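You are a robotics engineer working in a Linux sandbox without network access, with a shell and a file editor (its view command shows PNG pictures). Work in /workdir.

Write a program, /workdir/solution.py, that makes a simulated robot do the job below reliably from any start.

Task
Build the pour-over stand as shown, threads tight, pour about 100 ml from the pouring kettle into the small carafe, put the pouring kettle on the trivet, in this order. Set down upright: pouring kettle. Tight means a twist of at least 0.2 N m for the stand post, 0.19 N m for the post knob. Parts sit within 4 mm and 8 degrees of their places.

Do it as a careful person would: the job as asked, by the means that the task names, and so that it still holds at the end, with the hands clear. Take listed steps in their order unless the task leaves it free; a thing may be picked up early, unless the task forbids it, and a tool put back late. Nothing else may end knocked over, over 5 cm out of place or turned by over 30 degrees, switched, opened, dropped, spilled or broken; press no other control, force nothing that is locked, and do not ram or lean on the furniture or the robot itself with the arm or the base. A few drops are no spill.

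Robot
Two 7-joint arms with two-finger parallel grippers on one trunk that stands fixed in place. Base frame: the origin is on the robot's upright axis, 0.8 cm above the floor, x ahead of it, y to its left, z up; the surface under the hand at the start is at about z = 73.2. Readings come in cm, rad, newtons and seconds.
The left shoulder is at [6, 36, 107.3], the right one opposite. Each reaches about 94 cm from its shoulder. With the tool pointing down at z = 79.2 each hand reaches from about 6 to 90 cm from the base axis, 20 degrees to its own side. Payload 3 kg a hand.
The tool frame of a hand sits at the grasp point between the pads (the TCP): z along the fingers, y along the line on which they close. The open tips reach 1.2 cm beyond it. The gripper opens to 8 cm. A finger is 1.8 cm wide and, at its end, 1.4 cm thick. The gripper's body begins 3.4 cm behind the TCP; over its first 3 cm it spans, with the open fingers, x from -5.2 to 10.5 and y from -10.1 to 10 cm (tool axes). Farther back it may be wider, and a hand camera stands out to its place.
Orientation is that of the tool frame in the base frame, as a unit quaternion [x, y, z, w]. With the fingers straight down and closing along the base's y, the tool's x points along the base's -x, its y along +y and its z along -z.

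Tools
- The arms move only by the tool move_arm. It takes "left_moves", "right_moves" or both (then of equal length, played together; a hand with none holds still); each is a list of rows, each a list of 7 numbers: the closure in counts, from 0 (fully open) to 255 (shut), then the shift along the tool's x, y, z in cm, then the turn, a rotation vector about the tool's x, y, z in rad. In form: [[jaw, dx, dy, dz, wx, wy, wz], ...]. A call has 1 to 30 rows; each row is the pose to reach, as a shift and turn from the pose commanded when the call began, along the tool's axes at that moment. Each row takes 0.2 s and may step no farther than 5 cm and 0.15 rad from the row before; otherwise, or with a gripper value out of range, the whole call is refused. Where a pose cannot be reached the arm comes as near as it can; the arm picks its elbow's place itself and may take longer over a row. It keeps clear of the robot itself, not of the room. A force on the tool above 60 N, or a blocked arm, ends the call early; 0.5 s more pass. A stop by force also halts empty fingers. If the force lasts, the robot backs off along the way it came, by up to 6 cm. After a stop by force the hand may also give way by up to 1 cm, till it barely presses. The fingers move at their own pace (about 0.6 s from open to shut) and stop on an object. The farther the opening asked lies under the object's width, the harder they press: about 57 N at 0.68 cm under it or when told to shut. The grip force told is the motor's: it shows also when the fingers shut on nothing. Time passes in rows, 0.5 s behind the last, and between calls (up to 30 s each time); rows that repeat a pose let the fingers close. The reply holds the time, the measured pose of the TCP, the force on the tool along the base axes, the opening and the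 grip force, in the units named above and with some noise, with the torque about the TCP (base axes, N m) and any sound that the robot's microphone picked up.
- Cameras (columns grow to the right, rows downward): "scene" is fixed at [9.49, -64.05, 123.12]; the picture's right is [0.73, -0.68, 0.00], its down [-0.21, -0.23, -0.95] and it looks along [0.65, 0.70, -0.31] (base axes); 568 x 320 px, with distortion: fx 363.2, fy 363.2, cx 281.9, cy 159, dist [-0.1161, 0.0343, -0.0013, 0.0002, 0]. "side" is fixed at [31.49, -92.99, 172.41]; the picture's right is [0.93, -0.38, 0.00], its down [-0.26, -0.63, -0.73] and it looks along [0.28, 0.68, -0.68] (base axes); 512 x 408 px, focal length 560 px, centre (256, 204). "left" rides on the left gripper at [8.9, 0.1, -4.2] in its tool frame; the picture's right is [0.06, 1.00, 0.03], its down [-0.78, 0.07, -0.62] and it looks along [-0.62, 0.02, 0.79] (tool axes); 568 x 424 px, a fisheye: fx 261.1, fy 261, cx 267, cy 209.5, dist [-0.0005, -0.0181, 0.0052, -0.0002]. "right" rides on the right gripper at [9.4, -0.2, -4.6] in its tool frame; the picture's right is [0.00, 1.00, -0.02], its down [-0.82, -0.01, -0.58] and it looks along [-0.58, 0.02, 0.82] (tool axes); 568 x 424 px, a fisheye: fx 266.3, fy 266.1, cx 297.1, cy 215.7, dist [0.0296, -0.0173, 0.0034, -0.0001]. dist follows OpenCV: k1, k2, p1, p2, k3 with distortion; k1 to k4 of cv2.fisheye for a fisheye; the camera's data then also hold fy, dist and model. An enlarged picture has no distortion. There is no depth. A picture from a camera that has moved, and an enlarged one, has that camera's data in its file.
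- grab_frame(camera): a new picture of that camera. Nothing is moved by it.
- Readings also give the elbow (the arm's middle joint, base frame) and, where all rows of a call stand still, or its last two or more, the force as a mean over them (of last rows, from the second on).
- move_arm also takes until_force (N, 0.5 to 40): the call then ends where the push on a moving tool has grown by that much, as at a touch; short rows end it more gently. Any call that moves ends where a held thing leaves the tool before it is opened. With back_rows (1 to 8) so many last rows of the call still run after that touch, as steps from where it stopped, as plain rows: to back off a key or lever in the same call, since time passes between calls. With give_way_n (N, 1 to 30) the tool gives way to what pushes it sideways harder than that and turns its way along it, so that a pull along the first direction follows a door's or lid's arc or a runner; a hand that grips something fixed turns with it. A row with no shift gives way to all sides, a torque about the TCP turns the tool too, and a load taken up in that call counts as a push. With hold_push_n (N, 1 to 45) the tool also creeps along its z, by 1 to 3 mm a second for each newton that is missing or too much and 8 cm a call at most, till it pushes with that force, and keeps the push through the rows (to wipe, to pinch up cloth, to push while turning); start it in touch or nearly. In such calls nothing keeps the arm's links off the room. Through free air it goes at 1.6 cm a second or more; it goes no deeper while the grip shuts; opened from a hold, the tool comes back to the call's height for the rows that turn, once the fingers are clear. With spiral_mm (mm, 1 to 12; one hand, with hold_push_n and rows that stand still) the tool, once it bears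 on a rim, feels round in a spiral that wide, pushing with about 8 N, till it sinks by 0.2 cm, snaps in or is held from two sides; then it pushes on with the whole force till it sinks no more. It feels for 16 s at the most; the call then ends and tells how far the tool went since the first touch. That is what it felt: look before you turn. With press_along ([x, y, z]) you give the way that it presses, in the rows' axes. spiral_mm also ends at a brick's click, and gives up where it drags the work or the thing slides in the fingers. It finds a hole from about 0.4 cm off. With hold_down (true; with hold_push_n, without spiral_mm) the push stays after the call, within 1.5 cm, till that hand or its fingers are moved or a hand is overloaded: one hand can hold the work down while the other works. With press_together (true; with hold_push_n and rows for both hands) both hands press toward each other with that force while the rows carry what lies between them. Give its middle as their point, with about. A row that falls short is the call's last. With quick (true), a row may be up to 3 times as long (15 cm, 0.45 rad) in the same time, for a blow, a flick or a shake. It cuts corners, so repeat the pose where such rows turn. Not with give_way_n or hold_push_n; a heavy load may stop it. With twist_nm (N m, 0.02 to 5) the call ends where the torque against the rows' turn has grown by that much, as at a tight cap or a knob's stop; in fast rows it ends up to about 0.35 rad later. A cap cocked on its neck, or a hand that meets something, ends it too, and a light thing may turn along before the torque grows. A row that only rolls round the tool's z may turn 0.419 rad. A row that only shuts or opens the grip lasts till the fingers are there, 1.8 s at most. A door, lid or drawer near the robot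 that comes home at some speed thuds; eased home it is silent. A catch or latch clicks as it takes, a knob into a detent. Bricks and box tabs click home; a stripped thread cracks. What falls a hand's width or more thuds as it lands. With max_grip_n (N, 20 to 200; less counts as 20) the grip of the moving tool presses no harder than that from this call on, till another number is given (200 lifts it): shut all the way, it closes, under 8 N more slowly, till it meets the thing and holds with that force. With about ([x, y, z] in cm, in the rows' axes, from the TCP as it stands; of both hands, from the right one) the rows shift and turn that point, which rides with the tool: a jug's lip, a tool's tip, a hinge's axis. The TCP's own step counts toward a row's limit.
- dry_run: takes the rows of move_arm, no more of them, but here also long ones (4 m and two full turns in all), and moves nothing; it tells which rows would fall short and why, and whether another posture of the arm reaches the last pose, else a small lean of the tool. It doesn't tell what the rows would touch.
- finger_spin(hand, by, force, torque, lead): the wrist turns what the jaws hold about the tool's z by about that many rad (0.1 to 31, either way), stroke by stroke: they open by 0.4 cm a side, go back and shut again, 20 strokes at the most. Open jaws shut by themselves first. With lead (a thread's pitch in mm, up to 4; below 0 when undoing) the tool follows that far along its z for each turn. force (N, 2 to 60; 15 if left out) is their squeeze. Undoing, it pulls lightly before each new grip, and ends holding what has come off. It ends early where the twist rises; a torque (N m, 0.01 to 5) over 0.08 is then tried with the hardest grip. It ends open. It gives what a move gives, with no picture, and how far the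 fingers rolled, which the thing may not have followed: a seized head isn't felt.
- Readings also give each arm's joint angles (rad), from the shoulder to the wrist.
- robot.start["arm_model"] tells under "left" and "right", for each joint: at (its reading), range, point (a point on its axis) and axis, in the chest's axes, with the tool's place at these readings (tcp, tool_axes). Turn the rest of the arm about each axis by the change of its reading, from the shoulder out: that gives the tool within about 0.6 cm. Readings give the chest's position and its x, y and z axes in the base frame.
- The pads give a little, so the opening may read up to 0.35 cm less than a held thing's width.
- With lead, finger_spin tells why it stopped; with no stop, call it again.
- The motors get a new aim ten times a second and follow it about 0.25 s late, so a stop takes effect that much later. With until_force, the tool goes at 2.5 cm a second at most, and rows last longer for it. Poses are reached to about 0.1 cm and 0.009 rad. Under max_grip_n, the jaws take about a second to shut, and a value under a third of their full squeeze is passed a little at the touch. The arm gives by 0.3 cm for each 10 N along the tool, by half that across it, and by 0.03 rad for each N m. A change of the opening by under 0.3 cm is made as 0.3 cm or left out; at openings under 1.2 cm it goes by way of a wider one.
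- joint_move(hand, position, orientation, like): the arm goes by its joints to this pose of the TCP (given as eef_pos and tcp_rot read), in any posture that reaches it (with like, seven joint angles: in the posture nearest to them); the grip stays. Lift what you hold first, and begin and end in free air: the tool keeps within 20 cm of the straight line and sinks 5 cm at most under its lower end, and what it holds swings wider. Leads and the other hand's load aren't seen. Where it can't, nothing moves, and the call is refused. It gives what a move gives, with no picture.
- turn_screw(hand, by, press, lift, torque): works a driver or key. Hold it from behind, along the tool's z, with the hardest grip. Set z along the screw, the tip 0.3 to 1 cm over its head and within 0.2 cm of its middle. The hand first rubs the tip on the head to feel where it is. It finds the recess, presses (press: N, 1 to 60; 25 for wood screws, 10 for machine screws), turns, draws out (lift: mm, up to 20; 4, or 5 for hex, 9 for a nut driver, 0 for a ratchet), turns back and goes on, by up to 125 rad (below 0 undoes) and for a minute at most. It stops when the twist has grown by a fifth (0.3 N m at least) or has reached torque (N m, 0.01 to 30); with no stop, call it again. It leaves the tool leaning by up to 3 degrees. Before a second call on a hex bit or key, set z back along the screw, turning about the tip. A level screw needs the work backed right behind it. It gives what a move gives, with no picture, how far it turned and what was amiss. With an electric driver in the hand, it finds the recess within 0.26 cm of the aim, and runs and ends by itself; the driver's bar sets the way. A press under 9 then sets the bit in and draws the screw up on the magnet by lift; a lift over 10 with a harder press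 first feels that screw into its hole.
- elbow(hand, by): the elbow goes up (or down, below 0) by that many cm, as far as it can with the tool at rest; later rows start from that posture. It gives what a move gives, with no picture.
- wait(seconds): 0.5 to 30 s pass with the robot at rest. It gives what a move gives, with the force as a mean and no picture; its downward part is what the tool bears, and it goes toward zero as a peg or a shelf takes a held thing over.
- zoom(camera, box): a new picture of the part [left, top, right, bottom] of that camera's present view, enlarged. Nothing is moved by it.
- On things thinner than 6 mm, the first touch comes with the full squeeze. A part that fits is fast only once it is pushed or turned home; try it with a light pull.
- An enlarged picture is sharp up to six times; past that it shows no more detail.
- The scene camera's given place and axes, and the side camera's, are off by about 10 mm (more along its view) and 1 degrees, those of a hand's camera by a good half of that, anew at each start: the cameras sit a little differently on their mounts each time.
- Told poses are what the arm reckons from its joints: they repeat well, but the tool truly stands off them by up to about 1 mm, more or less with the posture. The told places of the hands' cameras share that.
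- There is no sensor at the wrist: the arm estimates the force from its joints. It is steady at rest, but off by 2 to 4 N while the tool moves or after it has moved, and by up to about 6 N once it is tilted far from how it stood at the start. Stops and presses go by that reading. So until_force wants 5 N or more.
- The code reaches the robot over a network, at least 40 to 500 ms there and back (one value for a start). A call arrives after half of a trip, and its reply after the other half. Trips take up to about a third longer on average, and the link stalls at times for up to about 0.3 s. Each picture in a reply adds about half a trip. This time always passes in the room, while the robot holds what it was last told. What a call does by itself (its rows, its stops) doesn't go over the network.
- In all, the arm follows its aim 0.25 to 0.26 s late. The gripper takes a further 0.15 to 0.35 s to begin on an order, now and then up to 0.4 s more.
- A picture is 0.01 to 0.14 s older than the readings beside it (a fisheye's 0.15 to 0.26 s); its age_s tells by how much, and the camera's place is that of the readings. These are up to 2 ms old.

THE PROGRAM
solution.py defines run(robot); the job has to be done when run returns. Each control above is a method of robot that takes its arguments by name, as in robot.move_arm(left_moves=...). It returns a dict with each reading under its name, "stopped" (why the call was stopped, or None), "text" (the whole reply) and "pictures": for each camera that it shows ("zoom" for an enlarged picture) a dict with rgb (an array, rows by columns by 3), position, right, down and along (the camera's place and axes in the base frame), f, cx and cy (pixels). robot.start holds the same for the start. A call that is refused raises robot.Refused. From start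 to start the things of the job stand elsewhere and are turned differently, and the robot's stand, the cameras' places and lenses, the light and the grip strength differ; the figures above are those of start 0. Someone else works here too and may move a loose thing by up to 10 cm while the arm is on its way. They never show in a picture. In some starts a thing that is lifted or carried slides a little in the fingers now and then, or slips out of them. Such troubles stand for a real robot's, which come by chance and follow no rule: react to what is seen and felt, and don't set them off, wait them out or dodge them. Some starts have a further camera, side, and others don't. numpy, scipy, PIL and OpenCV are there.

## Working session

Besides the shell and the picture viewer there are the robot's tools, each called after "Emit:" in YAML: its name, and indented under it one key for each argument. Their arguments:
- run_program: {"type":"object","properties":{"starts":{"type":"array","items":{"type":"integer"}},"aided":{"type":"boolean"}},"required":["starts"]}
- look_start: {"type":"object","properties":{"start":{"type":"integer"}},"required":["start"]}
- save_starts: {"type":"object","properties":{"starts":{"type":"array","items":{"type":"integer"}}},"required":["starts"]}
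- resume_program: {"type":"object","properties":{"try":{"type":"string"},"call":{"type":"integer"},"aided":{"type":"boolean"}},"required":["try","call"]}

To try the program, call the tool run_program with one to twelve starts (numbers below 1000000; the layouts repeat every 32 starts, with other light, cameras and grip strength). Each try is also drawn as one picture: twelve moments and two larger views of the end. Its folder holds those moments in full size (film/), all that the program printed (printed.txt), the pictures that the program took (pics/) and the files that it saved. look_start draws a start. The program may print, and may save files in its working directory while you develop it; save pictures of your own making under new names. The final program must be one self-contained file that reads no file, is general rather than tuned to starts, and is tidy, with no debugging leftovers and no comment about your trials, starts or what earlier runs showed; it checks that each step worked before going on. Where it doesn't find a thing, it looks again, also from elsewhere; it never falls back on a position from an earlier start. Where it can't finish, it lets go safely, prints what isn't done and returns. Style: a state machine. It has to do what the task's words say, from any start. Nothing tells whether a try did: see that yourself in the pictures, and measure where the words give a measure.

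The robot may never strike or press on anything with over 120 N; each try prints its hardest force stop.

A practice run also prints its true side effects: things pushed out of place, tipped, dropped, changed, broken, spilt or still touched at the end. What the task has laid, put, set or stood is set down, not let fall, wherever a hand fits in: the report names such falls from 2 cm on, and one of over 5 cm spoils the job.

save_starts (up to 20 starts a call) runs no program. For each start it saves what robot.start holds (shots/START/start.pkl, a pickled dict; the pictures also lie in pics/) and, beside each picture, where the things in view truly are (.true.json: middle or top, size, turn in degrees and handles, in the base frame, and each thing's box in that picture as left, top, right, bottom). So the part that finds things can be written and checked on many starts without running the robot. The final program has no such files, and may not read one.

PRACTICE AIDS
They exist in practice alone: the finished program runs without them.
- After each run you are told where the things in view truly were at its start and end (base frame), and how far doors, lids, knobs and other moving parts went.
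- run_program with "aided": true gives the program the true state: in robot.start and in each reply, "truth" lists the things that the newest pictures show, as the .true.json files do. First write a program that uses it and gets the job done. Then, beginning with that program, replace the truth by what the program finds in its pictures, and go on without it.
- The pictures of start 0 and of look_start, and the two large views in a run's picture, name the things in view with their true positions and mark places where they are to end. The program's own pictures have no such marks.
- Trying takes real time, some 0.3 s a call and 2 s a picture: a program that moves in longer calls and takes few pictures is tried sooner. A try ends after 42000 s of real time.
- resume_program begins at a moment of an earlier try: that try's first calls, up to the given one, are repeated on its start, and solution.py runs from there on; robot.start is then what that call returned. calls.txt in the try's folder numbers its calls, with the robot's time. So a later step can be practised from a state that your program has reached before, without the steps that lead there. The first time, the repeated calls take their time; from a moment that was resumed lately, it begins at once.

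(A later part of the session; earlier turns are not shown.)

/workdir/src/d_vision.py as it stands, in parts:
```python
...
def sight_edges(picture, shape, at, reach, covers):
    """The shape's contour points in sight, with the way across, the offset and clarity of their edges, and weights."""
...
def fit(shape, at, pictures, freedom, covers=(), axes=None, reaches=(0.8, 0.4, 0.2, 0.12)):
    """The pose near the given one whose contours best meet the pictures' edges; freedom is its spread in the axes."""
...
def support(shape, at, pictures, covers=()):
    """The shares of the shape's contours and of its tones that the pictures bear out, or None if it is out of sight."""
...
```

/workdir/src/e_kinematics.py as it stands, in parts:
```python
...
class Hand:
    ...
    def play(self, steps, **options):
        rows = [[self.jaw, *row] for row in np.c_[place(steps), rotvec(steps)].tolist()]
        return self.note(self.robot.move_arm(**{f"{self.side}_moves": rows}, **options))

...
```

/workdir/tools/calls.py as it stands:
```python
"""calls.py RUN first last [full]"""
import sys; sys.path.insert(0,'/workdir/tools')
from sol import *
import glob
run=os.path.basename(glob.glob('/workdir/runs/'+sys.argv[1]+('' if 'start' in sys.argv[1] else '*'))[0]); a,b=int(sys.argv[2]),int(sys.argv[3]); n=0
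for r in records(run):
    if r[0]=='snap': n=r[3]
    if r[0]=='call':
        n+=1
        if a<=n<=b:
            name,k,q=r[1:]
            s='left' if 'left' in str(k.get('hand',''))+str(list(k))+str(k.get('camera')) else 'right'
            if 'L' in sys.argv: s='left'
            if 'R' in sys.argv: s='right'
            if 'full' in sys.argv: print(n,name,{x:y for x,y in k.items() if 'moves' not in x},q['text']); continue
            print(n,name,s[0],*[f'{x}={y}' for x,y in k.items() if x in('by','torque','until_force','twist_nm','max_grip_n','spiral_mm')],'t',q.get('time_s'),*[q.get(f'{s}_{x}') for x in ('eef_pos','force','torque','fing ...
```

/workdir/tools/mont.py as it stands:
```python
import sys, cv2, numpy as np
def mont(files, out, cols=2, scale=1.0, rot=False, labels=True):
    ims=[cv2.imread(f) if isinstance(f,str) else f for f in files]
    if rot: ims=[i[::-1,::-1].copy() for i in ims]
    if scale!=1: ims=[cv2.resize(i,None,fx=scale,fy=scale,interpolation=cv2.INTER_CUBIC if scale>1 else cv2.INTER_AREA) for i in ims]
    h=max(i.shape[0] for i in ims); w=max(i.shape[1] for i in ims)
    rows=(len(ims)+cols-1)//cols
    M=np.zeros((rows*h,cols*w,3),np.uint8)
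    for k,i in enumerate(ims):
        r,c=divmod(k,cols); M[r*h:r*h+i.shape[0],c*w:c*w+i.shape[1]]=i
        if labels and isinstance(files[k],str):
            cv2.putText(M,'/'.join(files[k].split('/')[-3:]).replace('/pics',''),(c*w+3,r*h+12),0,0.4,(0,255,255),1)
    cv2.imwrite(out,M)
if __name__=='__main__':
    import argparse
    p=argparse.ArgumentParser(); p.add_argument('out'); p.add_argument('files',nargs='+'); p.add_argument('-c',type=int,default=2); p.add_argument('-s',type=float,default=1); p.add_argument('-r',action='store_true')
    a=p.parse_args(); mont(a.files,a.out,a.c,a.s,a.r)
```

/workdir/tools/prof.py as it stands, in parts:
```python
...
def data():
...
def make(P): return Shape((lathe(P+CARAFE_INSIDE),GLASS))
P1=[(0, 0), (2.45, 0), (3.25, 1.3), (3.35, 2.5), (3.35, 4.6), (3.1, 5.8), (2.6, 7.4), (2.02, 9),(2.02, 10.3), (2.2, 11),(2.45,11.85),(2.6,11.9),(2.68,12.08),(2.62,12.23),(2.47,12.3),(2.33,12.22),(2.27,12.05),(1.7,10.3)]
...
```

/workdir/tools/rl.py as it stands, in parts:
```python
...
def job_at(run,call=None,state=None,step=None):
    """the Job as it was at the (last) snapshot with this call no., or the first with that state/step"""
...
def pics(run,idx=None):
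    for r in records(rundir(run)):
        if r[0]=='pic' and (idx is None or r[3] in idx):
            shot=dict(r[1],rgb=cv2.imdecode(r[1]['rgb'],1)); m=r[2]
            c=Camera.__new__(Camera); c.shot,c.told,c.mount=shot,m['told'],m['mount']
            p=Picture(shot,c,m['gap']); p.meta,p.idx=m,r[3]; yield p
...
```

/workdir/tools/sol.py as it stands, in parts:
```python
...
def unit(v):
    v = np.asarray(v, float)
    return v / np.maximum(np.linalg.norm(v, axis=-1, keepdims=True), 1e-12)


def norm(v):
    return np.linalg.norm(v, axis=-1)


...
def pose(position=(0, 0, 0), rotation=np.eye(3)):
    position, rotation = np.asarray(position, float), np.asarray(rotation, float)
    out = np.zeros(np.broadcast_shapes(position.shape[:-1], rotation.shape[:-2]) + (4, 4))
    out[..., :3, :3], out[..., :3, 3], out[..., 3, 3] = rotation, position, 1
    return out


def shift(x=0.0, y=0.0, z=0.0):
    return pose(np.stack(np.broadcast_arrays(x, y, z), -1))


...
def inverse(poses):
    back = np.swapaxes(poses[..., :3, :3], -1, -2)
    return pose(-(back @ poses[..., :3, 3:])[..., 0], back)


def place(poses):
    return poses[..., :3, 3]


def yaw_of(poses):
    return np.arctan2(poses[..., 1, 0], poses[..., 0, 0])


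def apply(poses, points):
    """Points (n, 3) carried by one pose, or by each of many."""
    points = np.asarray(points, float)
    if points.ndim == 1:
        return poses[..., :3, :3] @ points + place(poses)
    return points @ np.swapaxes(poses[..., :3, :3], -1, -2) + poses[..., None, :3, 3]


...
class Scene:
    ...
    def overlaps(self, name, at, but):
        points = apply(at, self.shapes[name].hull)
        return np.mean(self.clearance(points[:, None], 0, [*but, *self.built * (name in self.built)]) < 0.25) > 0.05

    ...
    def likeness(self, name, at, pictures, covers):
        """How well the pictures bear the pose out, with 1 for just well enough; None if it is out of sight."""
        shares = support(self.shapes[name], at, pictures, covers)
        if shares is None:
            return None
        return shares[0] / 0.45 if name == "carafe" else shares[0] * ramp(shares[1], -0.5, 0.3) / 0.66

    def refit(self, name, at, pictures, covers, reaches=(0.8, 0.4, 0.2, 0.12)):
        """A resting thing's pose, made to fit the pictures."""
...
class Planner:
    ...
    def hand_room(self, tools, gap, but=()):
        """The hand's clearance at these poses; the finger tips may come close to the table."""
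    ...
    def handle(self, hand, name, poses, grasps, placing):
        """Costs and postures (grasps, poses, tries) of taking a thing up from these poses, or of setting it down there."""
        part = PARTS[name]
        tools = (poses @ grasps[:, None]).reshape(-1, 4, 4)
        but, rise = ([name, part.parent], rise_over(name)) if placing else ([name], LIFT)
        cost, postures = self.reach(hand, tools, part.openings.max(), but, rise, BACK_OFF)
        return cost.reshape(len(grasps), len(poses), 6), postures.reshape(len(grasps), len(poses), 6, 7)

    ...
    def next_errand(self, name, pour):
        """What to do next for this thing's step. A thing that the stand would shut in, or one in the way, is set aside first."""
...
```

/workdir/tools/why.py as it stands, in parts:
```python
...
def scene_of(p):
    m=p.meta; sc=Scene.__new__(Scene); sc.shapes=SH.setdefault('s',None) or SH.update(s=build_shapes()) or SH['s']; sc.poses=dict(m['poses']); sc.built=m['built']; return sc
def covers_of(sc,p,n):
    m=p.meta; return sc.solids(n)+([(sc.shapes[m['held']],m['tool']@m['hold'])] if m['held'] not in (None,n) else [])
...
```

View /workdir/tmp/a.png

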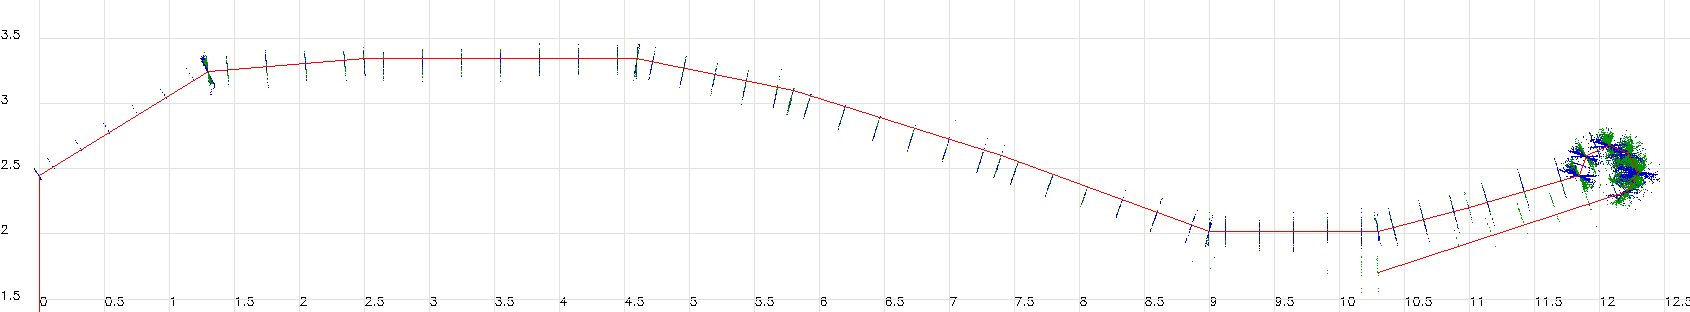

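```bash
cd /workdir/tools; cat > prof2.py <<'E'
from prof import *
DATA=data()
P0=[(0, 0), (2.45, 0), (3.25, 1.3), (3.35, 2.5), (3.35, 4.6), (3.1, 5.8), (2.6, 7.4), (2.02, 9),(2.02, 10.3), (2.2, 11), (2.65, 12.1), (2.3, 12.2), (1.7, 10.3)]
P=np.array([(0, 0), (2.5, 0),(3.0,.65), (3.28, 1.3), (3.33, 2.5), (3.33, 4.6), (3.0, 5.8), (2.48, 7.4), (2.02, 9),(2.02, 10.3), (2.2, 11),(2.45,11.85),(2.6,11.9),(2.68,12.08),(2.62,12.23),(2.47,12.3),(2.33,12.22),(2.27,12.05),(1.7,10.3)])
def errs(P):
    sh=make([tuple(v) for v in P]); E=[];L=[];St=[]
    for r,k,p,at,c in DATA:
        at=pose(c-apply(at,[0,0,6.14]))@at
        if k!='hold': a=fit(sh,shift(.3,.3)@at,[p],(2,2,0,0,0,0)); St.append((support(sh,a,[p])[0],norm((apply(a,[0,0,6.14])-c)[:2]))); continue
        ps=[fit(sh,s,[p],(0.1, 0.03, 0.2, 0.01, 0.04, 0.03), (), p.tool, (0.3, 0.15, 0.08)) for s in shift(z=[-.2,-.55,-.9,.2])@at]
        m=[support(sh,a,[p])[0] for a in ps]; a=ps[np.argmax(m)]; E.append(apply(a,[0,0,6.14])-c); L.append(max(m))
    E=np.array(E); St=np.array(St); print('hold mean',E.mean(0),'sd',E.std(0),'z range',E[:,2].min().round(2),E[:,2].max().round(2),'share',np.round([min(L),np.mean(L)],2),'standing',St.min(0),St.mean(0),St.max(0))
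errs(P0); errs(P1); errs(P)
for it in range(3):
    sh=make([tuple(v) for v in P]); N=unit(np.gradient(P,axis=0)[:,::-1]*[1,-1]); acc=[[] for _ in P]
    for r,k,p,at,c in DATA:
        at=pose(c-apply(at,[0,0,6.14]))@at
        at=fit(sh,at,[p],(.03,.03,.01,.02*(k=='hold'),.02*(k=='hold'),0),(),None,(.2,.12,.08))
        pts,ac,off,cl,w=sight_edges(p,sh,at,.1,()); rz=lambda X:np.c_[norm(X[:,:2]),X[:,2]]
        A,B=rz(apply(inverse(at),pts)),rz(apply(inverse(at),pts+ac*off[:,None])); j=norm(A[:,None]-P).argmin(1)
        for a,b,i in zip(A[cl>.5],B[cl>.5],j[cl>.5]): acc[i].append((b-a)@N[i])
    P=P+N*np.array([np.median(a) if len(a)>30 else 0 for a in acc])[:,None]
    print([tuple(v) for v in P.round(2).tolist()]); errs(P)
E
python prof2.py
```

```text
hold mean [ 0.02  0.01 -0.23] sd [0.03 0.04 0.11] z range -0.46 0.05 share [0.72 0.82] standing [0.65 0.02] [0.74 0.07] [0.81 0.16]
hold mean [ 0.02  0.   -0.15] sd [0.02 0.02 0.11] z range -0.48 0.2 share [0.71 0.79] standing [0.67 0.01] [0.78 0.09] [0.87 0.24]
hold mean [ 0.02  0.01 -0.11] sd [0.02 0.03 0.09] z range -0.25 0.21 share [0.73 0.8 ] standing [0.69 0.01] [0.78 0.09] [0.86 0.24]
[(0.0, 0.0), (2.5, 0.0), (2.97, 0.67), (3.28, 1.3), (3.33, 2.5), (3.34, 4.6), (3.0, 5.8), (2.47, 7.4), (2.02, 9.0), (2.03, 10.3), (2.22, 10.99), (2.45, 11.85), (2.61, 11.89), (2.68, 12.08), (2.61, 12.22), (2.47, 12.28), (2.33, 12.22), (2.3, 12.04), (1.73, 10.29)]
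hold mean [ 0.02  0.01 -0.11] sd [0.02 0.03 0.08] z range -0.23 0.21 share [0.72 0.81] standing [0.69 0.03] [0.79 0.09] [0.84 0.23]
[(0.0, 0.0), (2.5, 0.0), (2.94, 0.69), (3.28, 1.3), (3.33, 2.5), (3.34, 4.6), (3.0, 5.8), (2.46, 7.39), (2.01, 9.0), (2.04, 10.3), (2.23, 10.99), (2.45, 11.85), (2.61, 11.89), (2.68, 12.08), (2.61, 12.22), (2.47, 12.26), (2.33, 12.22), (2.33, 12.03), (1.73, 10.29)]
hold mean [ 0.02  0.01 -0.11] sd [0.03 0.03 0.11] z range -0.45 0.21 share [0.73 0.82] standing [0.69 0.01] [0.78 0.07] [0.83 0.23]
[(0.0, 0.0), (2.5, 0.0), (2.92, 0.7), (3.28, 1.3), (3.33, 2.5), (3.34, 4.6), (3.0, 5.8), (2.46, 7.39), (2.01, 9.0), (2.05, 10.3), (2.24, 10.99), (2.45, 11.85), (2.61, 11.89), (2.68, 12.08), (2.6, 12.21), (2.47, 12.23), (2.34, 12.22), (2.37, 12.02), (1.71, 10.3)]
hold mean [ 0.02  0.01 -0.09] sd [0.03 0.03 0.12] z range -0.42 0.21 share [0.7  0.83] standing [0.71 0.01] [0.79 0.07] [0.84 0.22]
```

```bash
cd /workdir && sed -n '1,116p;150,284p' src/g_planner.py
```

```text
from f_scene import *


# ---------------------------------------------------------------- planning

BACK_OFF, LIFT, CARRY_HEIGHT, MOST_TILT = 7.0, 4.0, 24.5, np.radians(44)
HARD = 5.0
SPOUT_TIP = np.array([SPOUT[-1][0], 0, SPOUT[-1][1]])


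def strain(clearance, slack):
    """The cost of working with this much room (cm) and joint slack (rad); infinite where there is too little."""
    clearance, slack = np.minimum(clearance, 3) - 0.15, np.minimum(slack, 0.6) - 0.03
    return np.where((clearance > 0) & (slack > 0), 1 / (abs(clearance) + 0.1) + 0.25 / (abs(slack) + 0.02), np.inf)


def rise_over(name):
    """How high above its seat a thing is brought before it is set in."""
    return PARTS[name].thread + PARTS[name].entry + 3.2


class Errand(NamedTuple):
    """Which hand takes which thing and how; stops are the poses in which it may be put down, if not at its seat."""
    cost: float
    name: str
    hand: Hand
    grasp: np.ndarray
    width: float
    posture: np.ndarray
    stops: np.ndarray


class Planner:
    """Chooses grasps, postures, viewpoints and ways that keep clear of everything."""

    def __init__(self, scene, hands, coming=()):
        self.scene, self.hands, self.coming = scene, hands, coming
        self.shunned, self.chance = [], np.random.default_rng(0)

    def within(self, scene):
        return Planner(scene, self.hands)

    def other(self, hand):
        return self.hands[hand is self.hands[0]]

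    def hand_room(self, tools, gap, but=()):
        """The hand's clearance at these poses; the finger tips may come close to the table."""
        balls = hand_balls(gap)
        height = tools[:, 2, :3] @ balls[:, :3].T + tools[:, 2, 3:] - balls[:, 3] - self.scene.table
        height[:, :-len(PALM)] += 1.5 * (height[:, :-len(PALM)] > 0.2)
        room = height.min(1)
        above = np.flatnonzero(room > 0)
        for some in np.split(above, range(200, len(above), 200)):
            room[some] = np.minimum(room[some], self.scene.clearance(apply(tools[some], balls[:, :3]), balls[:, 3], but))
        return room

    def load_room(self, name, poses, but=()):
        hull = self.scene.shapes[name].hull
        points = apply(poses, hull[thin_out(hull, 1.6)])
        return np.minimum(points[..., 2].min(1) - self.scene.table, self.scene.clearance(points, 0.3, [name, *but]))

    def other_room(self, hand, middles, radii):
        """For each set of balls, the distance from the other arm and what it holds, now and in its coming postures."""
        other = self.other(hand)
        postures = np.array([other.q, *self.coming])
        theirs, sizes = other.chain.bulk(postures)
        if other.held:
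            hull = self.scene.shapes[other.held].hull
            load = apply(other.chain.forward(postures)[0] @ other.hold, hull[thin_out(hull, 6)])
            theirs, sizes = np.concatenate([theirs, load], 1), np.r_[sizes, np.ones(load.shape[1])]
        return np.min([(norm(middles[:, :, None] - balls) - radii[:, None] - sizes).min((1, 2)) for balls in theirs], 0)

    def arm_room(self, hand, q, alone=False):
        """The arm's clearance from the room, from the robot's body and, unless it is alone, from the other arm."""
        middles, radii = hand.chain.bulk(q)
        arm, size = middles[:, :len(FOREARM) + 3], radii[:len(FOREARM) + 3] + 0.5
        room = np.min([self.scene.clearance(arm, size), (arm[..., 2] - size).min(1) - self.scene.table,
                       (box_distance(middles[:, 2:], [-20, -44, 0], [15, 44, 118]) - radii[2:]).min(1)], 0)
        return room if alone else np.minimum(room, self.other_room(hand, middles, radii) / 2)

    def reach(self, hand, tools, gap, but=(), rise=0.0, back=0.0, alone=True):
        """Costs and postures (tools, tries) of being at these poses, with a way up and a way back from each."""
        legs = [shift(z=up * share) @ tools @ shift(z=-out * share)
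                for up, out in ((rise, 0), (0, back)) if up or out for share in (0.4, 1)]
        room = self.hand_room(tools, gap, but)
        for leg in legs:
            room[room > 0.15] = np.minimum(room[room > 0.15], self.hand_room(leg[room > 0.15], gap, but))
        near = (room > 0.15) & (norm(apply(tools, [0, 0, -21]) - hand.chain.points[0]) < 82)
        cost, postures = np.full((len(tools), 6), np.inf), np.zeros((len(tools), 6, 7))
        if near.any():
            postures[near], slack = hand.chain.solve(tools[near])
            i, k = np.nonzero(slack > 0.03)
            i, slack = np.flatnonzero(near)[i], slack[i, k]
            if len(i):
                q = postures[i, k]
                for leg in legs[1::2]:
                    slack = np.minimum(slack, hand.chain.track(q, leg[i], 5)[1])
                twist = 0.15 * abs(q[:, [2, 4]]).sum(1) + 0.03 * norm(q - hand.q)
                cost[i, k] = strain(np.minimum(room[i], self.arm_room(hand, q, alone)), slack) + twist
        return cost, postures

    def dislike(self, name):
        """What each grasp of a thing costs against the best one; infinite where the open hand would touch the thing."""
        part = PARTS[name]
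        balls = np.array([hand_balls(opening) for opening in part.openings])
        room = (self.scene.shapes[name].distance(apply(part.grasps, balls[..., :3])) - balls[..., 3]).min(1)
        return np.where(room > -0.2, 1.2 * norm(part.grasps[:, :3, 2] - part.grasps[0, :3, 2]), np.inf)

    def handle(self, hand, name, poses, grasps, placing):
        """Costs and postures (grasps, poses, tries) of taking a thing up from these poses, or of setting it down there."""
        part = PARTS[name]
        tools = (poses @ grasps[:, None]).reshape(-1, 4, 4)
        but, rise = ([name, part.parent], rise_over(name)) if placing else ([name], LIFT)
        cost, postures = self.reach(hand, tools, part.openings.max(), but, rise, BACK_OFF)
        return cost.reshape(len(grasps), len(poses), 6), postures.reshape(len(grasps), len(poses), 6, 7)

            if live.any():
                q[live, k], now = hand.chain.track(q[live, k - 1], tools[live, k], 3)
                slack[live] = np.minimum(slack[live], now)
        effort = 0.08 * norm(np.diff(q, axis=1)).sum(1) + np.broadcast_to(extra, (len(starts), len(goals)))[s, g]
        hope, best = strain(3, slack) + effort, (np.inf, 0, 0, None)
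        for i in np.argsort(hope)[:250]:
            if hope[i] + 0.3 < best[0]:
                loads = tools[i] @ inverse(grasps[s[i]])
                room = min(self.hand_room(tools[i], PARTS["kettle"].openings.max(), ["kettle"]).min(),
                           self.load_room("kettle", loads[:len(way) - 4 * pour]).min(), self.arm_room(hand, q[i], True).min(),
                           self.load_room("kettle", loads, ["dripper"]).min() if pour else 3)
                if (cost := strain(room, slack[i]) + effort[i]) < best[0]:
                    best = cost, s[i], g[i], tools[i, :len(way)]
        return best

    def goals(self, name, pour):
        """The poses in which a thing may be brought to its place."""
        if pour:
            return self.pouring(np.arange(24) * np.pi / 12, 0.0)
        return shift(z=PARTS[name].thread) @ self.scene.seat(name) @ all_round(1 if name == "brass arm" else 24)

    def taking(self, name):
        """Costs and postures (hands, grasps, turns, tries) of taking a thing up from where it is."""
        poses = self.scene.poses[name] @ all_round(24 if PARTS[name].round else 1)
        cost, postures = map(np.array, zip(*(self.handle(hand, name, poses, PARTS[name].grasps, False) for hand in self.hands)))
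        for hand, posture in self.shunned:
            cost[self.hands.index(hand)] += 3.0 * (norm(postures[self.hands.index(hand)] - posture) < 0.6)
        caught = self.load_room(name, shift(z=[2.5, 4, 5.5, 7]) @ poses[0], self.scene.built).min() < 0.3
        return cost + self.dislike(name)[:, None, None] + HARD * caught, postures

    def setting(self, name, places, final):
        """The costs (hands, grasps, places) of setting a thing down, in the best of each place's turns."""
        usable = PARTS[name].for_seat | (not final)
        cost = np.full((2, len(usable), len(places)), np.inf)
        for its_cost, hand in zip(cost, self.hands):
            tries = self.handle(hand, name, places.reshape(-1, 4, 4), PARTS[name].grasps[usable], final)[0]
            its_cost[usable] = tries.reshape(usable.sum(), *places.shape[:2], 6).min((2, 3))
        return cost

    def transfers(self, name, taking, places, extra, final, pour=False):
        """For each hand, the cheapest errand that brings a thing to one of the places, which have these extra costs."""
        part, at, errands = PARTS[name], self.scene.poses[name], []
        setting = [None] * 2 if name == "kettle" else self.setting(name, places, final)
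        for hand, cost, postures, then in zip(self.hands, *taking, setting):
            cost = np.where((part.for_seat | (not final))[:, None, None], cost, np.inf)
            if not np.isfinite(cost).any() or not len(places):
                continue
            if name == "kettle":
                g, t, k = np.unravel_index(np.argsort(cost, None), cost.shape)
                unlike = np.sort(np.unique(np.c_[g, np.round(postures[g, t, k] / 2)], axis=0, return_index=True)[1])
                g, t, k = (v[unlike][np.isfinite(cost[g, t, k][unlike])][:20] for v in (g, t, k))
                total, i, goal, _ = self.level_ways(hand, postures[g, t, k], np.tile(at, (len(g), 1, 1)), part.grasps[g],
                                                    places[:, 0], pour, cost[g, t, k, None] + extra)
                g, t, k = g[i], t[i], k[i]
            else:
                totals = cost[..., None] + (then + extra)[:, None, None]
                total, (g, t, k, goal) = totals.min(), np.unravel_index(totals.argmin(), totals.shape)
            grasp = all_round(cost.shape[1])[t] @ part.grasps[g]
            errands.append(Errand(total, name, hand, grasp, part.widths[g], postures[g, t, k], None if final else places[goal]))
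        return errands

    def errands(self, name, pour=False, aside=False, away_from=None):
        """Ways to bring a thing to its seat, or to a place on the table from where that will be easier."""
        later, taking = self.within(self.scene.foreseen(name)), self.taking(name)
        goals = later.goals(name, pour)[:, None]
        errands = [] if aside else self.transfers(name, taking, goals, 0.0, True, pour)
        if np.isfinite(taking[0]).any() and all(errand.cost > 8 for errand in errands) and not later.scene.is_seated(name):
            places = self.scene.free_places(name)
            there, finish = later.setting(name, places, False), later.setting(name, goals[::3], True).min(2)
            for _ in range(2):
                onward = (there + (self.dislike(name) + finish)[..., None]).min((0, 1)) + 3
                finish = np.minimum(finish, (there + onward).min(2, initial=np.inf))
            if away_from:
                hull = apply(self.scene.poses[away_from], self.scene.shapes[away_from].hull)
                onward += 20 * ramp(norm(place(places[:, :1]) - hull).min(1), 18, 8) ** 2
            errands += self.transfers(name, taking, places, onward, False)
        return [errand for errand in errands if np.isfinite(errand.cost)]

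    def hardship(self, name, scene):
        return self.within(scene).taking(name)[0].min()

    def next_errand(self, name, pour):
        """What to do next for this thing's step. A thing that the stand would shut in, or one in the way, is set aside first."""
        scene = self.scene
        loose = [other for other in PARTS if other not in scene.built and other != "kettle"]

        def shut_in(other):
            bare = scene.without(*(each for each in loose if each != other))
            then = self.hardship(other, bare.foreseen(other))
            return then > HARD and self.hardship(other, bare) < then - 2

        for wanted in [other for other in loose if other != name and shut_in(other)] + [name]:
            errands, hardship = self.errands(wanted, pour, wanted != name), self.hardship(wanted, scene)
            if hardship > HARD and not scene.is_seated(wanted):
                others = [other for other in loose if other != wanted]
                for group in [*combinations(others, 1), *combinations(others, 2)]:
                    if self.hardship(wanted, scene.without(*group)) < hardship - 2:
                        if asides := sum((self.errands(other, False, True, wanted) for other in group), []):
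                            errands = asides
                            break
            if errands:
                self.last_cost = min(errand.cost for errand in errands)  # DEV
                return min(errands, key=lambda errand: errand.cost)
        raise Trouble(f"no way was found to take the {name}", name)

    def cheapest(self, cost, postures, tools, purpose):
        if not np.isfinite(cost).any():
            raise Trouble(f"no way was found to {purpose}")
        i, k = np.unravel_index(cost.argmin(), cost.shape)
        self.last_cost = cost[i, k]  # DEV
        return tools[i], postures[i, k]

    def detour(self, hand, cost, postures):
        """An extra cost for each possible posture to which the straight way is barred."""
        extra, possible = np.zeros(cost.shape), np.isfinite(cost)
        if possible.any():
            room = [self.arm_room(hand, hand.q + (postures[possible] - hand.q) * share) for share in (0.3, 0.5, 0.7, 0.85)]
            extra[possible] = 2 * ramp(np.min(room, 0), 4, -2)
        return extra

    def viewpoint(self, hand, target, distances, slopes, earlier=(), subject=()):
        """A tool pose and posture from which the camera sees the target freely, away from the earlier eyes."""
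        far, slope, bearing, roll = (v.ravel() for v in np.meshgrid(
            distances, np.radians(slopes), np.arange(18) * np.pi / 9, np.arange(4) * np.pi / 2))
        gaze = slanting(bearing, slope)
        eyes = target - gaze * far[:, None]
        tools = frame(eyes, gaze, UP) @ turn(z=roll) @ turn(y=0.4) @ pose(-place(hand.camera.mount))
        cost, postures = self.reach(hand, tools, 8, alone=False)
        lines = target + (eyes - target)[:, None] * np.linspace(0.15, 0.8, 14)[:, None]
        sight = np.minimum(self.scene.clearance(lines, 0, subject), self.other_room(hand, lines, np.zeros(1)) + 2)
        cost += 3 * ramp(sight, 4.5, 1)[:, None]
        for eye in earlier:
            cost += 2 * ramp(norm(unit(eye - target) + gaze), 0.6, 0)[:, None]
        return self.cheapest(cost + self.detour(hand, cost, postures), postures, tools, "look at the work")
```

```bash
cd /workdir/tools; cat > /tmp/s6.py <<'E'
import sys; sys.path.insert(0,'/workdir/tools')
from rl import *
job=job_at('046:6',state='RECOVER'); pl=job.planner; h=job.hand
print(job.grasp[:3], inverse(h.hold)[:3], place(job.stops[0]), job.stops[0][:3,2], len(job.stops),sep='\n')
for g in (job.grasp,inverse(h.hold)):
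    c,_=pl.handle(h,'post',job.stops,g[None],False); print(c[0].min(1))
    print(pl.hand_room(job.stops@g,3.6,['post']))
E
python /tmp/s6.py
```

```text
[[-0.   -0.    1.   -0.42]
 [ 0.   -1.    0.    0.  ]
 [ 1.    0.    0.    6.5 ]]
[[-0.01  0.    1.   -0.34]
 [-0.01 -1.    0.   -0.  ]
 [ 1.   -0.01  0.01  6.46]]
[63.15 20.77 73.4 ]
[0. 0. 1.]
12
[3.63 3.05 2.95  inf  inf  inf  inf  inf  inf  inf  inf 3.65]
[0.7  0.7  0.7  0.7  0.61 0.7  0.7  0.7  0.7  0.7  0.7  0.7 ]
[inf inf inf inf inf inf inf inf inf inf inf inf]
[0.57 0.57 0.57 0.57 0.57 0.57 0.57 0.57 0.57 0.57 0.57 0.57]
```

```bash
cd /workdir/tools; cat > /tmp/s5.py <<'E'
import sys; sys.path.insert(0,'/workdir/tools')
from rl import *
from why import scene_of,covers_of
ps=list(pics('046:5',[85,86,87])); sc=scene_of(ps[-1]); at=pose([93.2,-25.8,sc.table])
print(apply(inverse(sc.poses['room']),place(at)),sc.overlaps('dripper',at,['dripper']),sc.likeness('dripper',sc.refit('dripper',at,ps,()),ps,()))
job=job_at('046:5',state='PLAN',step='dripper'); job.scene.poses['dripper']=at
e=job.planner.next_errand('dripper',False); print(e.cost,e.hand.side,e.stops is None)
p=next(pics('046:5',[79])); sc=scene_of(p); cov=covers_of(sc,p,'base'); print(p.meta['truth']['stand base'],place(sc.poses['base']),np.degrees(yaw_of(sc.poses['base'])))
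for re in ((.8,.4,.2,.12),(2,1.2,.8,.4,.2,.12)):
    a=sc.refit('base',sc.poses['base'],[p],cov,re); print(place(a),np.degrees(yaw_of(a)),sc.likeness('base',a,[p],cov))
E
python /tmp/s5.py; grep -A40 "^SCREW \['knob" ../runs/046_start5/log.txt | sed -n '9,22p' | cut -c1-120 | sed 's/ \+/ /g';  grep -A40 "^SCREW \['knob" ../runs/046_start4/log.txt | sed -n '9,20p' | cut -c1-120 | sed 's/ \+/ /g'
```

```text
[ 40.92 -65.57   0.  ] True 1.3274651622479876
6.906232571313067 right True
{'name': 'stand base', 'centre': [72.1, 5.8, 75.7], 'size': [18.5, 12.0, 3.0], 'yaw': -81.0, 'tilt': 0, 'foot_top_z': [74.2, 77.2]} [72.09  4.75 73.99] -78.00190518664989
[72.37  4.78 73.99] -77.45549918351543 0.6469547294509638
[72.09  5.73 73.99] -81.55550152168348 1.1982656146614596
 stroke p77 turned=3.51 dz=0.09 n=0 off=[ 0.54 0.7 -0.16] force=[ 6.9 12.2 15.9] gap=2.52
 stroke p77 turned=3.51 dz=0.12 n=0 off=[ 0.44 0.81 -0.2 ] force=[ 5.2 13.9 15.6] gap=2.52
 stroke p77 turned=3.5 dz=0.2 n=0 off=[ 0.5 0.88 -0.18] force=[-0.2 17.5 16.8] gap=2.52
 measure p78 base by=[0.47 0.05 0. ] like=1.07 err=[ 0.29 -1.05 -0.21]
 stroke p78 turned=3.21 dz=0.16 n=4 off=[ 0.35 0.91 -0.23] force=[-1.2 -0.5 1.3] gap=2.52
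 screw p78 to_go=-0.98 vain=0 dragged=0.0
RELEASE ['knob'] left call 332 t 625.5 cpu 47 cost 2.9
CHECK ['knob'] left call 335 t 633.3 cpu 47 cost 2.9
 measure p79 base by=[ 0.28 0.03 -0. ] like=0.65 err=[ 0.27 -1.02 -0.21]
Trouble in CHECK: the base is not where it was
RECOVER ['knob'] left call 336 t 633.3 cpu 47 cost 2.9
SEARCH ['knob'] left call 337 t 634.2 cpu 47 cost 2.9
 search p81 base merit=[1.36 1.29 0.92]
PLAN ['knob'] left call 348 t 651.2 cpu 49 cost 0.9
 stroke p73 turned=3.66 dz=0.11 n=0 off=[ 0.14 -0.02 -0.04] force=[-1.3 2.1 16.3] gap=2.65
 stroke p73 turned=3.65 dz=0.1 n=0 off=[ 0.23 -0.01 -0.08] force=[10. -0.8 14.6] gap=2.67
 stroke p73 turned=3.64 dz=0.07 n=0 off=[ 0.17 -0. -0.03] force=[-0.2 1.4 16.8] gap=2.67
 measure p74 base by=[0.99 0.14 0. ] like=1.52 err=[ 0.01 -0.03 -0.09]
 stroke p74 turned=3.65 dz=0.09 n=0 off=[ 0.27 -0.01 -0.04] force=[ 5.3 2.6 16.1] gap=2.62
 measure p75 base by=[ 0. 0. -0.] like=1.5 err=[ 0.01 -0.03 -0.09]
 stroke p75 turned=1.06 dz=0.03 n=4 off=[ 0.03 0.06 -0.06] force=[-0.6 -0.1 0.1] gap=2.5
 screw p75 to_go=-3.13 vain=1 dragged=0.0
RELEASE ['knob'] left call 308 t 668.1 cpu 40 cost 3.4
CHECK ['knob'] left call 311 t 676.9 cpu 40 cost 3.4
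 measure p76 base by=[ 0.11 -0.06 0. ] like=1.3 err=[ 0.12 -0.09 -0.09]
 check p76 knob off=[-0.05 -0.07 -0. ] rot=[ 0.01 -0. -0. ] like=1.46 err=[-0.1 -0.02 -0.04]
```

```bash
cd /workdir/tools; grep -B6 -A9 "^SCREW \['knob" ../runs/046_start5/log.txt | cut -c1-120 | sed 's/ \+/ /g'; python calls.py 046_start5 270 300 L | cut -c1-150 | sed 's/move_arm//; s/, / /g'
```

```text
 measure p76 post by=[-0.06 -0.19 -0. ] like=1.36 err=[-0.01 0.01 -0.16]
 hold p77 knob by=[ 0.04 0.01 -0.02] rot=[-0.04 0.15 -0.06] like=1.29 k=0 err=[ 0.02 0.05 -0.12]
 aim p77 miss=[-0.02 0.03]
SEAT ['knob'] left call 268 t 454.0 cpu 47 cost 1.1
 seat p77 high=0.11
 spiral p77 high=0.11
SCREW ['knob'] left call 270 t 474.8 cpu 47 cost 1.1
 axis p77 far=0.15 angle=0.02
 stroke p77 turned=3.18 dz=0.15 n=0 off=[-0.05 -0.01 -0.29] force=[-7.7 0.8 16. ] gap=2.66
 stroke p77 turned=3.52 dz=0.06 n=0 off=[ 0.18 0.37 -0.11] force=[-3.2 7.1 16.6] gap=2.7
 stroke p77 turned=3.51 dz=0.08 n=0 off=[ 0.39 0.48 -0.18] force=[ 5.5 9.7 13.6] gap=2.52
 stroke p77 turned=3.51 dz=0.07 n=0 off=[ 0.53 0.52 -0.14] force=[ 7.8 8.4 15.7] gap=2.52
 stroke p77 turned=3.52 dz=0.12 n=0 off=[ 0.53 0.65 -0.2 ] force=[ 5.6 11.7 16.3] gap=2.52
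 stroke p77 turned=3.51 dz=0.08 n=0 off=[ 0.44 0.68 -0.18] force=[ 5.1 10.4 14.9] gap=2.52
 stroke p77 turned=3.51 dz=0.09 n=0 off=[ 0.54 0.7 -0.16] force=[ 6.9 12.2 15.9] gap=2.52
 stroke p77 turned=3.51 dz=0.12 n=0 off=[ 0.44 0.81 -0.2 ] force=[ 5.2 13.9 15.6] gap=2.52
270  l spiral_mm=4 t 474.8 [70.24 11.17 94.87] [1.6 -0.3 8.9] [0.07 0.05 -0.01] 2.66 
271  l max_grip_n=20 t 477.0 [70.24 11.17 94.86] [1.6 -0.5 8.9] [0.07 0.04 0.01] 2.66 
272 joint_move l t 479.2 [70.25 11.17 94.86] [1.3 -1.2 9.0] [0.03 -0.03 0.02] 2.66 
273 joint_move l t 481.3 [70.24 11.17 94.86] [3.1 -1.6 8.7] [0.17 0.08 -0.01] 2.66 
274  l t 482.1 [70.25 11.17 94.86] [2.8 -0.9 8.9] [0.18 0.07 -0.01] 2.66 
275  l t 486.8 [70.25 11.17 94.86] [2.9 -1.1 8.8] [0.2 0.08 -0.01] 2.66 
276  l max_grip_n=200 t 487.6 [70.25 11.17 94.86] [2.9 -1.2 8.8] [0.2 0.08 -0.01] 2.66 
277  l twist_nm=0.32 t 493.0 [70.12 11.15 94.71] [-7.7 0.8 16.0] [0.42 -0.19 0.03] 2.66 
278  l max_grip_n=200 t 494.6 [70.11 11.15 94.71] [-2.1 -1.9 1.5] [0.31 -0.26 0.02] 4.66 
279  l t 497.5 [70.1 11.1 95.2] [-0.5 -1.8 1.7] [0.32 -0.09 0.0] 4.66 
280  l t 498.7 [70.19 11.14 95.0] [0.0 -0.9 2.0] [0.11 0.0 0.12] 4.66 
281  l t 500.0 [70.22 10.85 94.9] [-0.8 -0.2 2.4] [0.03 -0.2 0.0] 4.66 
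282  l max_grip_n=200 t 501.7 [70.17 11.11 94.87] [-4.6 3.8 2.2] [0.23 -0.21 0.1] 2.7 
283  l twist_nm=0.32 t 507.5 [70.47 11.18 94.81] [-3.2 7.1 16.6] [0.16 0.0 -0.03] 2.7 
284  l max_grip_n=200 t 509.1 [70.46 11.19 94.81] [-1.5 -1.7 2.2] [0.21 -0.19 0.0] 4.59 
285  l t 512.0 [70.28 10.92 95.29] [-0.8 -0.6 1.0] [0.18 -0.2 -0.05] 4.59 
286  l t 513.2 [70.32 10.73 94.85] [0.1 0.0 2.2] [0.05 -0.08 0.02] 4.59 
287  l max_grip_n=200 t 515.2 [70.2 11.03 94.76] [-3.8 3.4 2.1] [0.43 -0.33 -0.06] 2.66 
288  l twist_nm=0.32 t 521.8 [70.68 11.29 94.68] [5.5 9.7 13.6] [0.11 0.07 -0.12] 2.52 
289  l max_grip_n=200 t 523.2 [70.69 11.31 94.68] [0.7 -0.9 1.0] [0.11 0.06 -0.05] 4.62 
290  l t 526.2 [70.28 10.72 95.16] [-0.6 -0.7 3.1] [0.02 -0.17 -0.03] 4.62 
291  l t 527.3 [70.25 10.81 94.7] [-0.8 0.3 2.2] [0.05 -0.08 0.0] 4.62 
292  l max_grip_n=200 t 528.5 [70.26 11.02 94.71] [-2.4 3.9 2.9] [0.09 -0.12 0.09] 2.52 
293  l twist_nm=0.32 t 534.2 [70.82 11.33 94.64] [7.8 8.4 15.7] [0.32 0.14 -0.08] 2.52 
294  l max_grip_n=200 t 536.2 [70.98 11.41 94.61] [-0.6 -1.6 0.3] [0.18 -0.11 0.0] 4.59 
295  l t 539.2 [70.26 10.81 95.09] [0.1 -3.1 1.3] [0.36 -0.14 -0.2] 4.59 
296  l t 540.4 [70.24 10.83 94.65] [0.0 -1.7 2.8] [0.19 0.11 -0.12] 4.59 
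297  l max_grip_n=200 t 541.7 [70.24 11.16 94.63] [-4.0 3.6 2.7] [0.38 0.02 0.0] 2.52 
298  l twist_nm=0.32 t 547.5 [70.82 11.46 94.51] [5.6 11.7 16.3] [-0.07 0.06 -0.17] 2.52 
299  l max_grip_n=200 t 548.9 [70.83 11.43 94.5] [-0.3 -0.5 2.0] [0.19 -0.06 -0.06] 4.59 
300  l t 551.8 [70.33 10.83 94.91] [0.5 -0.8 1.2] [0.11 -0.04 -0.06] 4.59 
```

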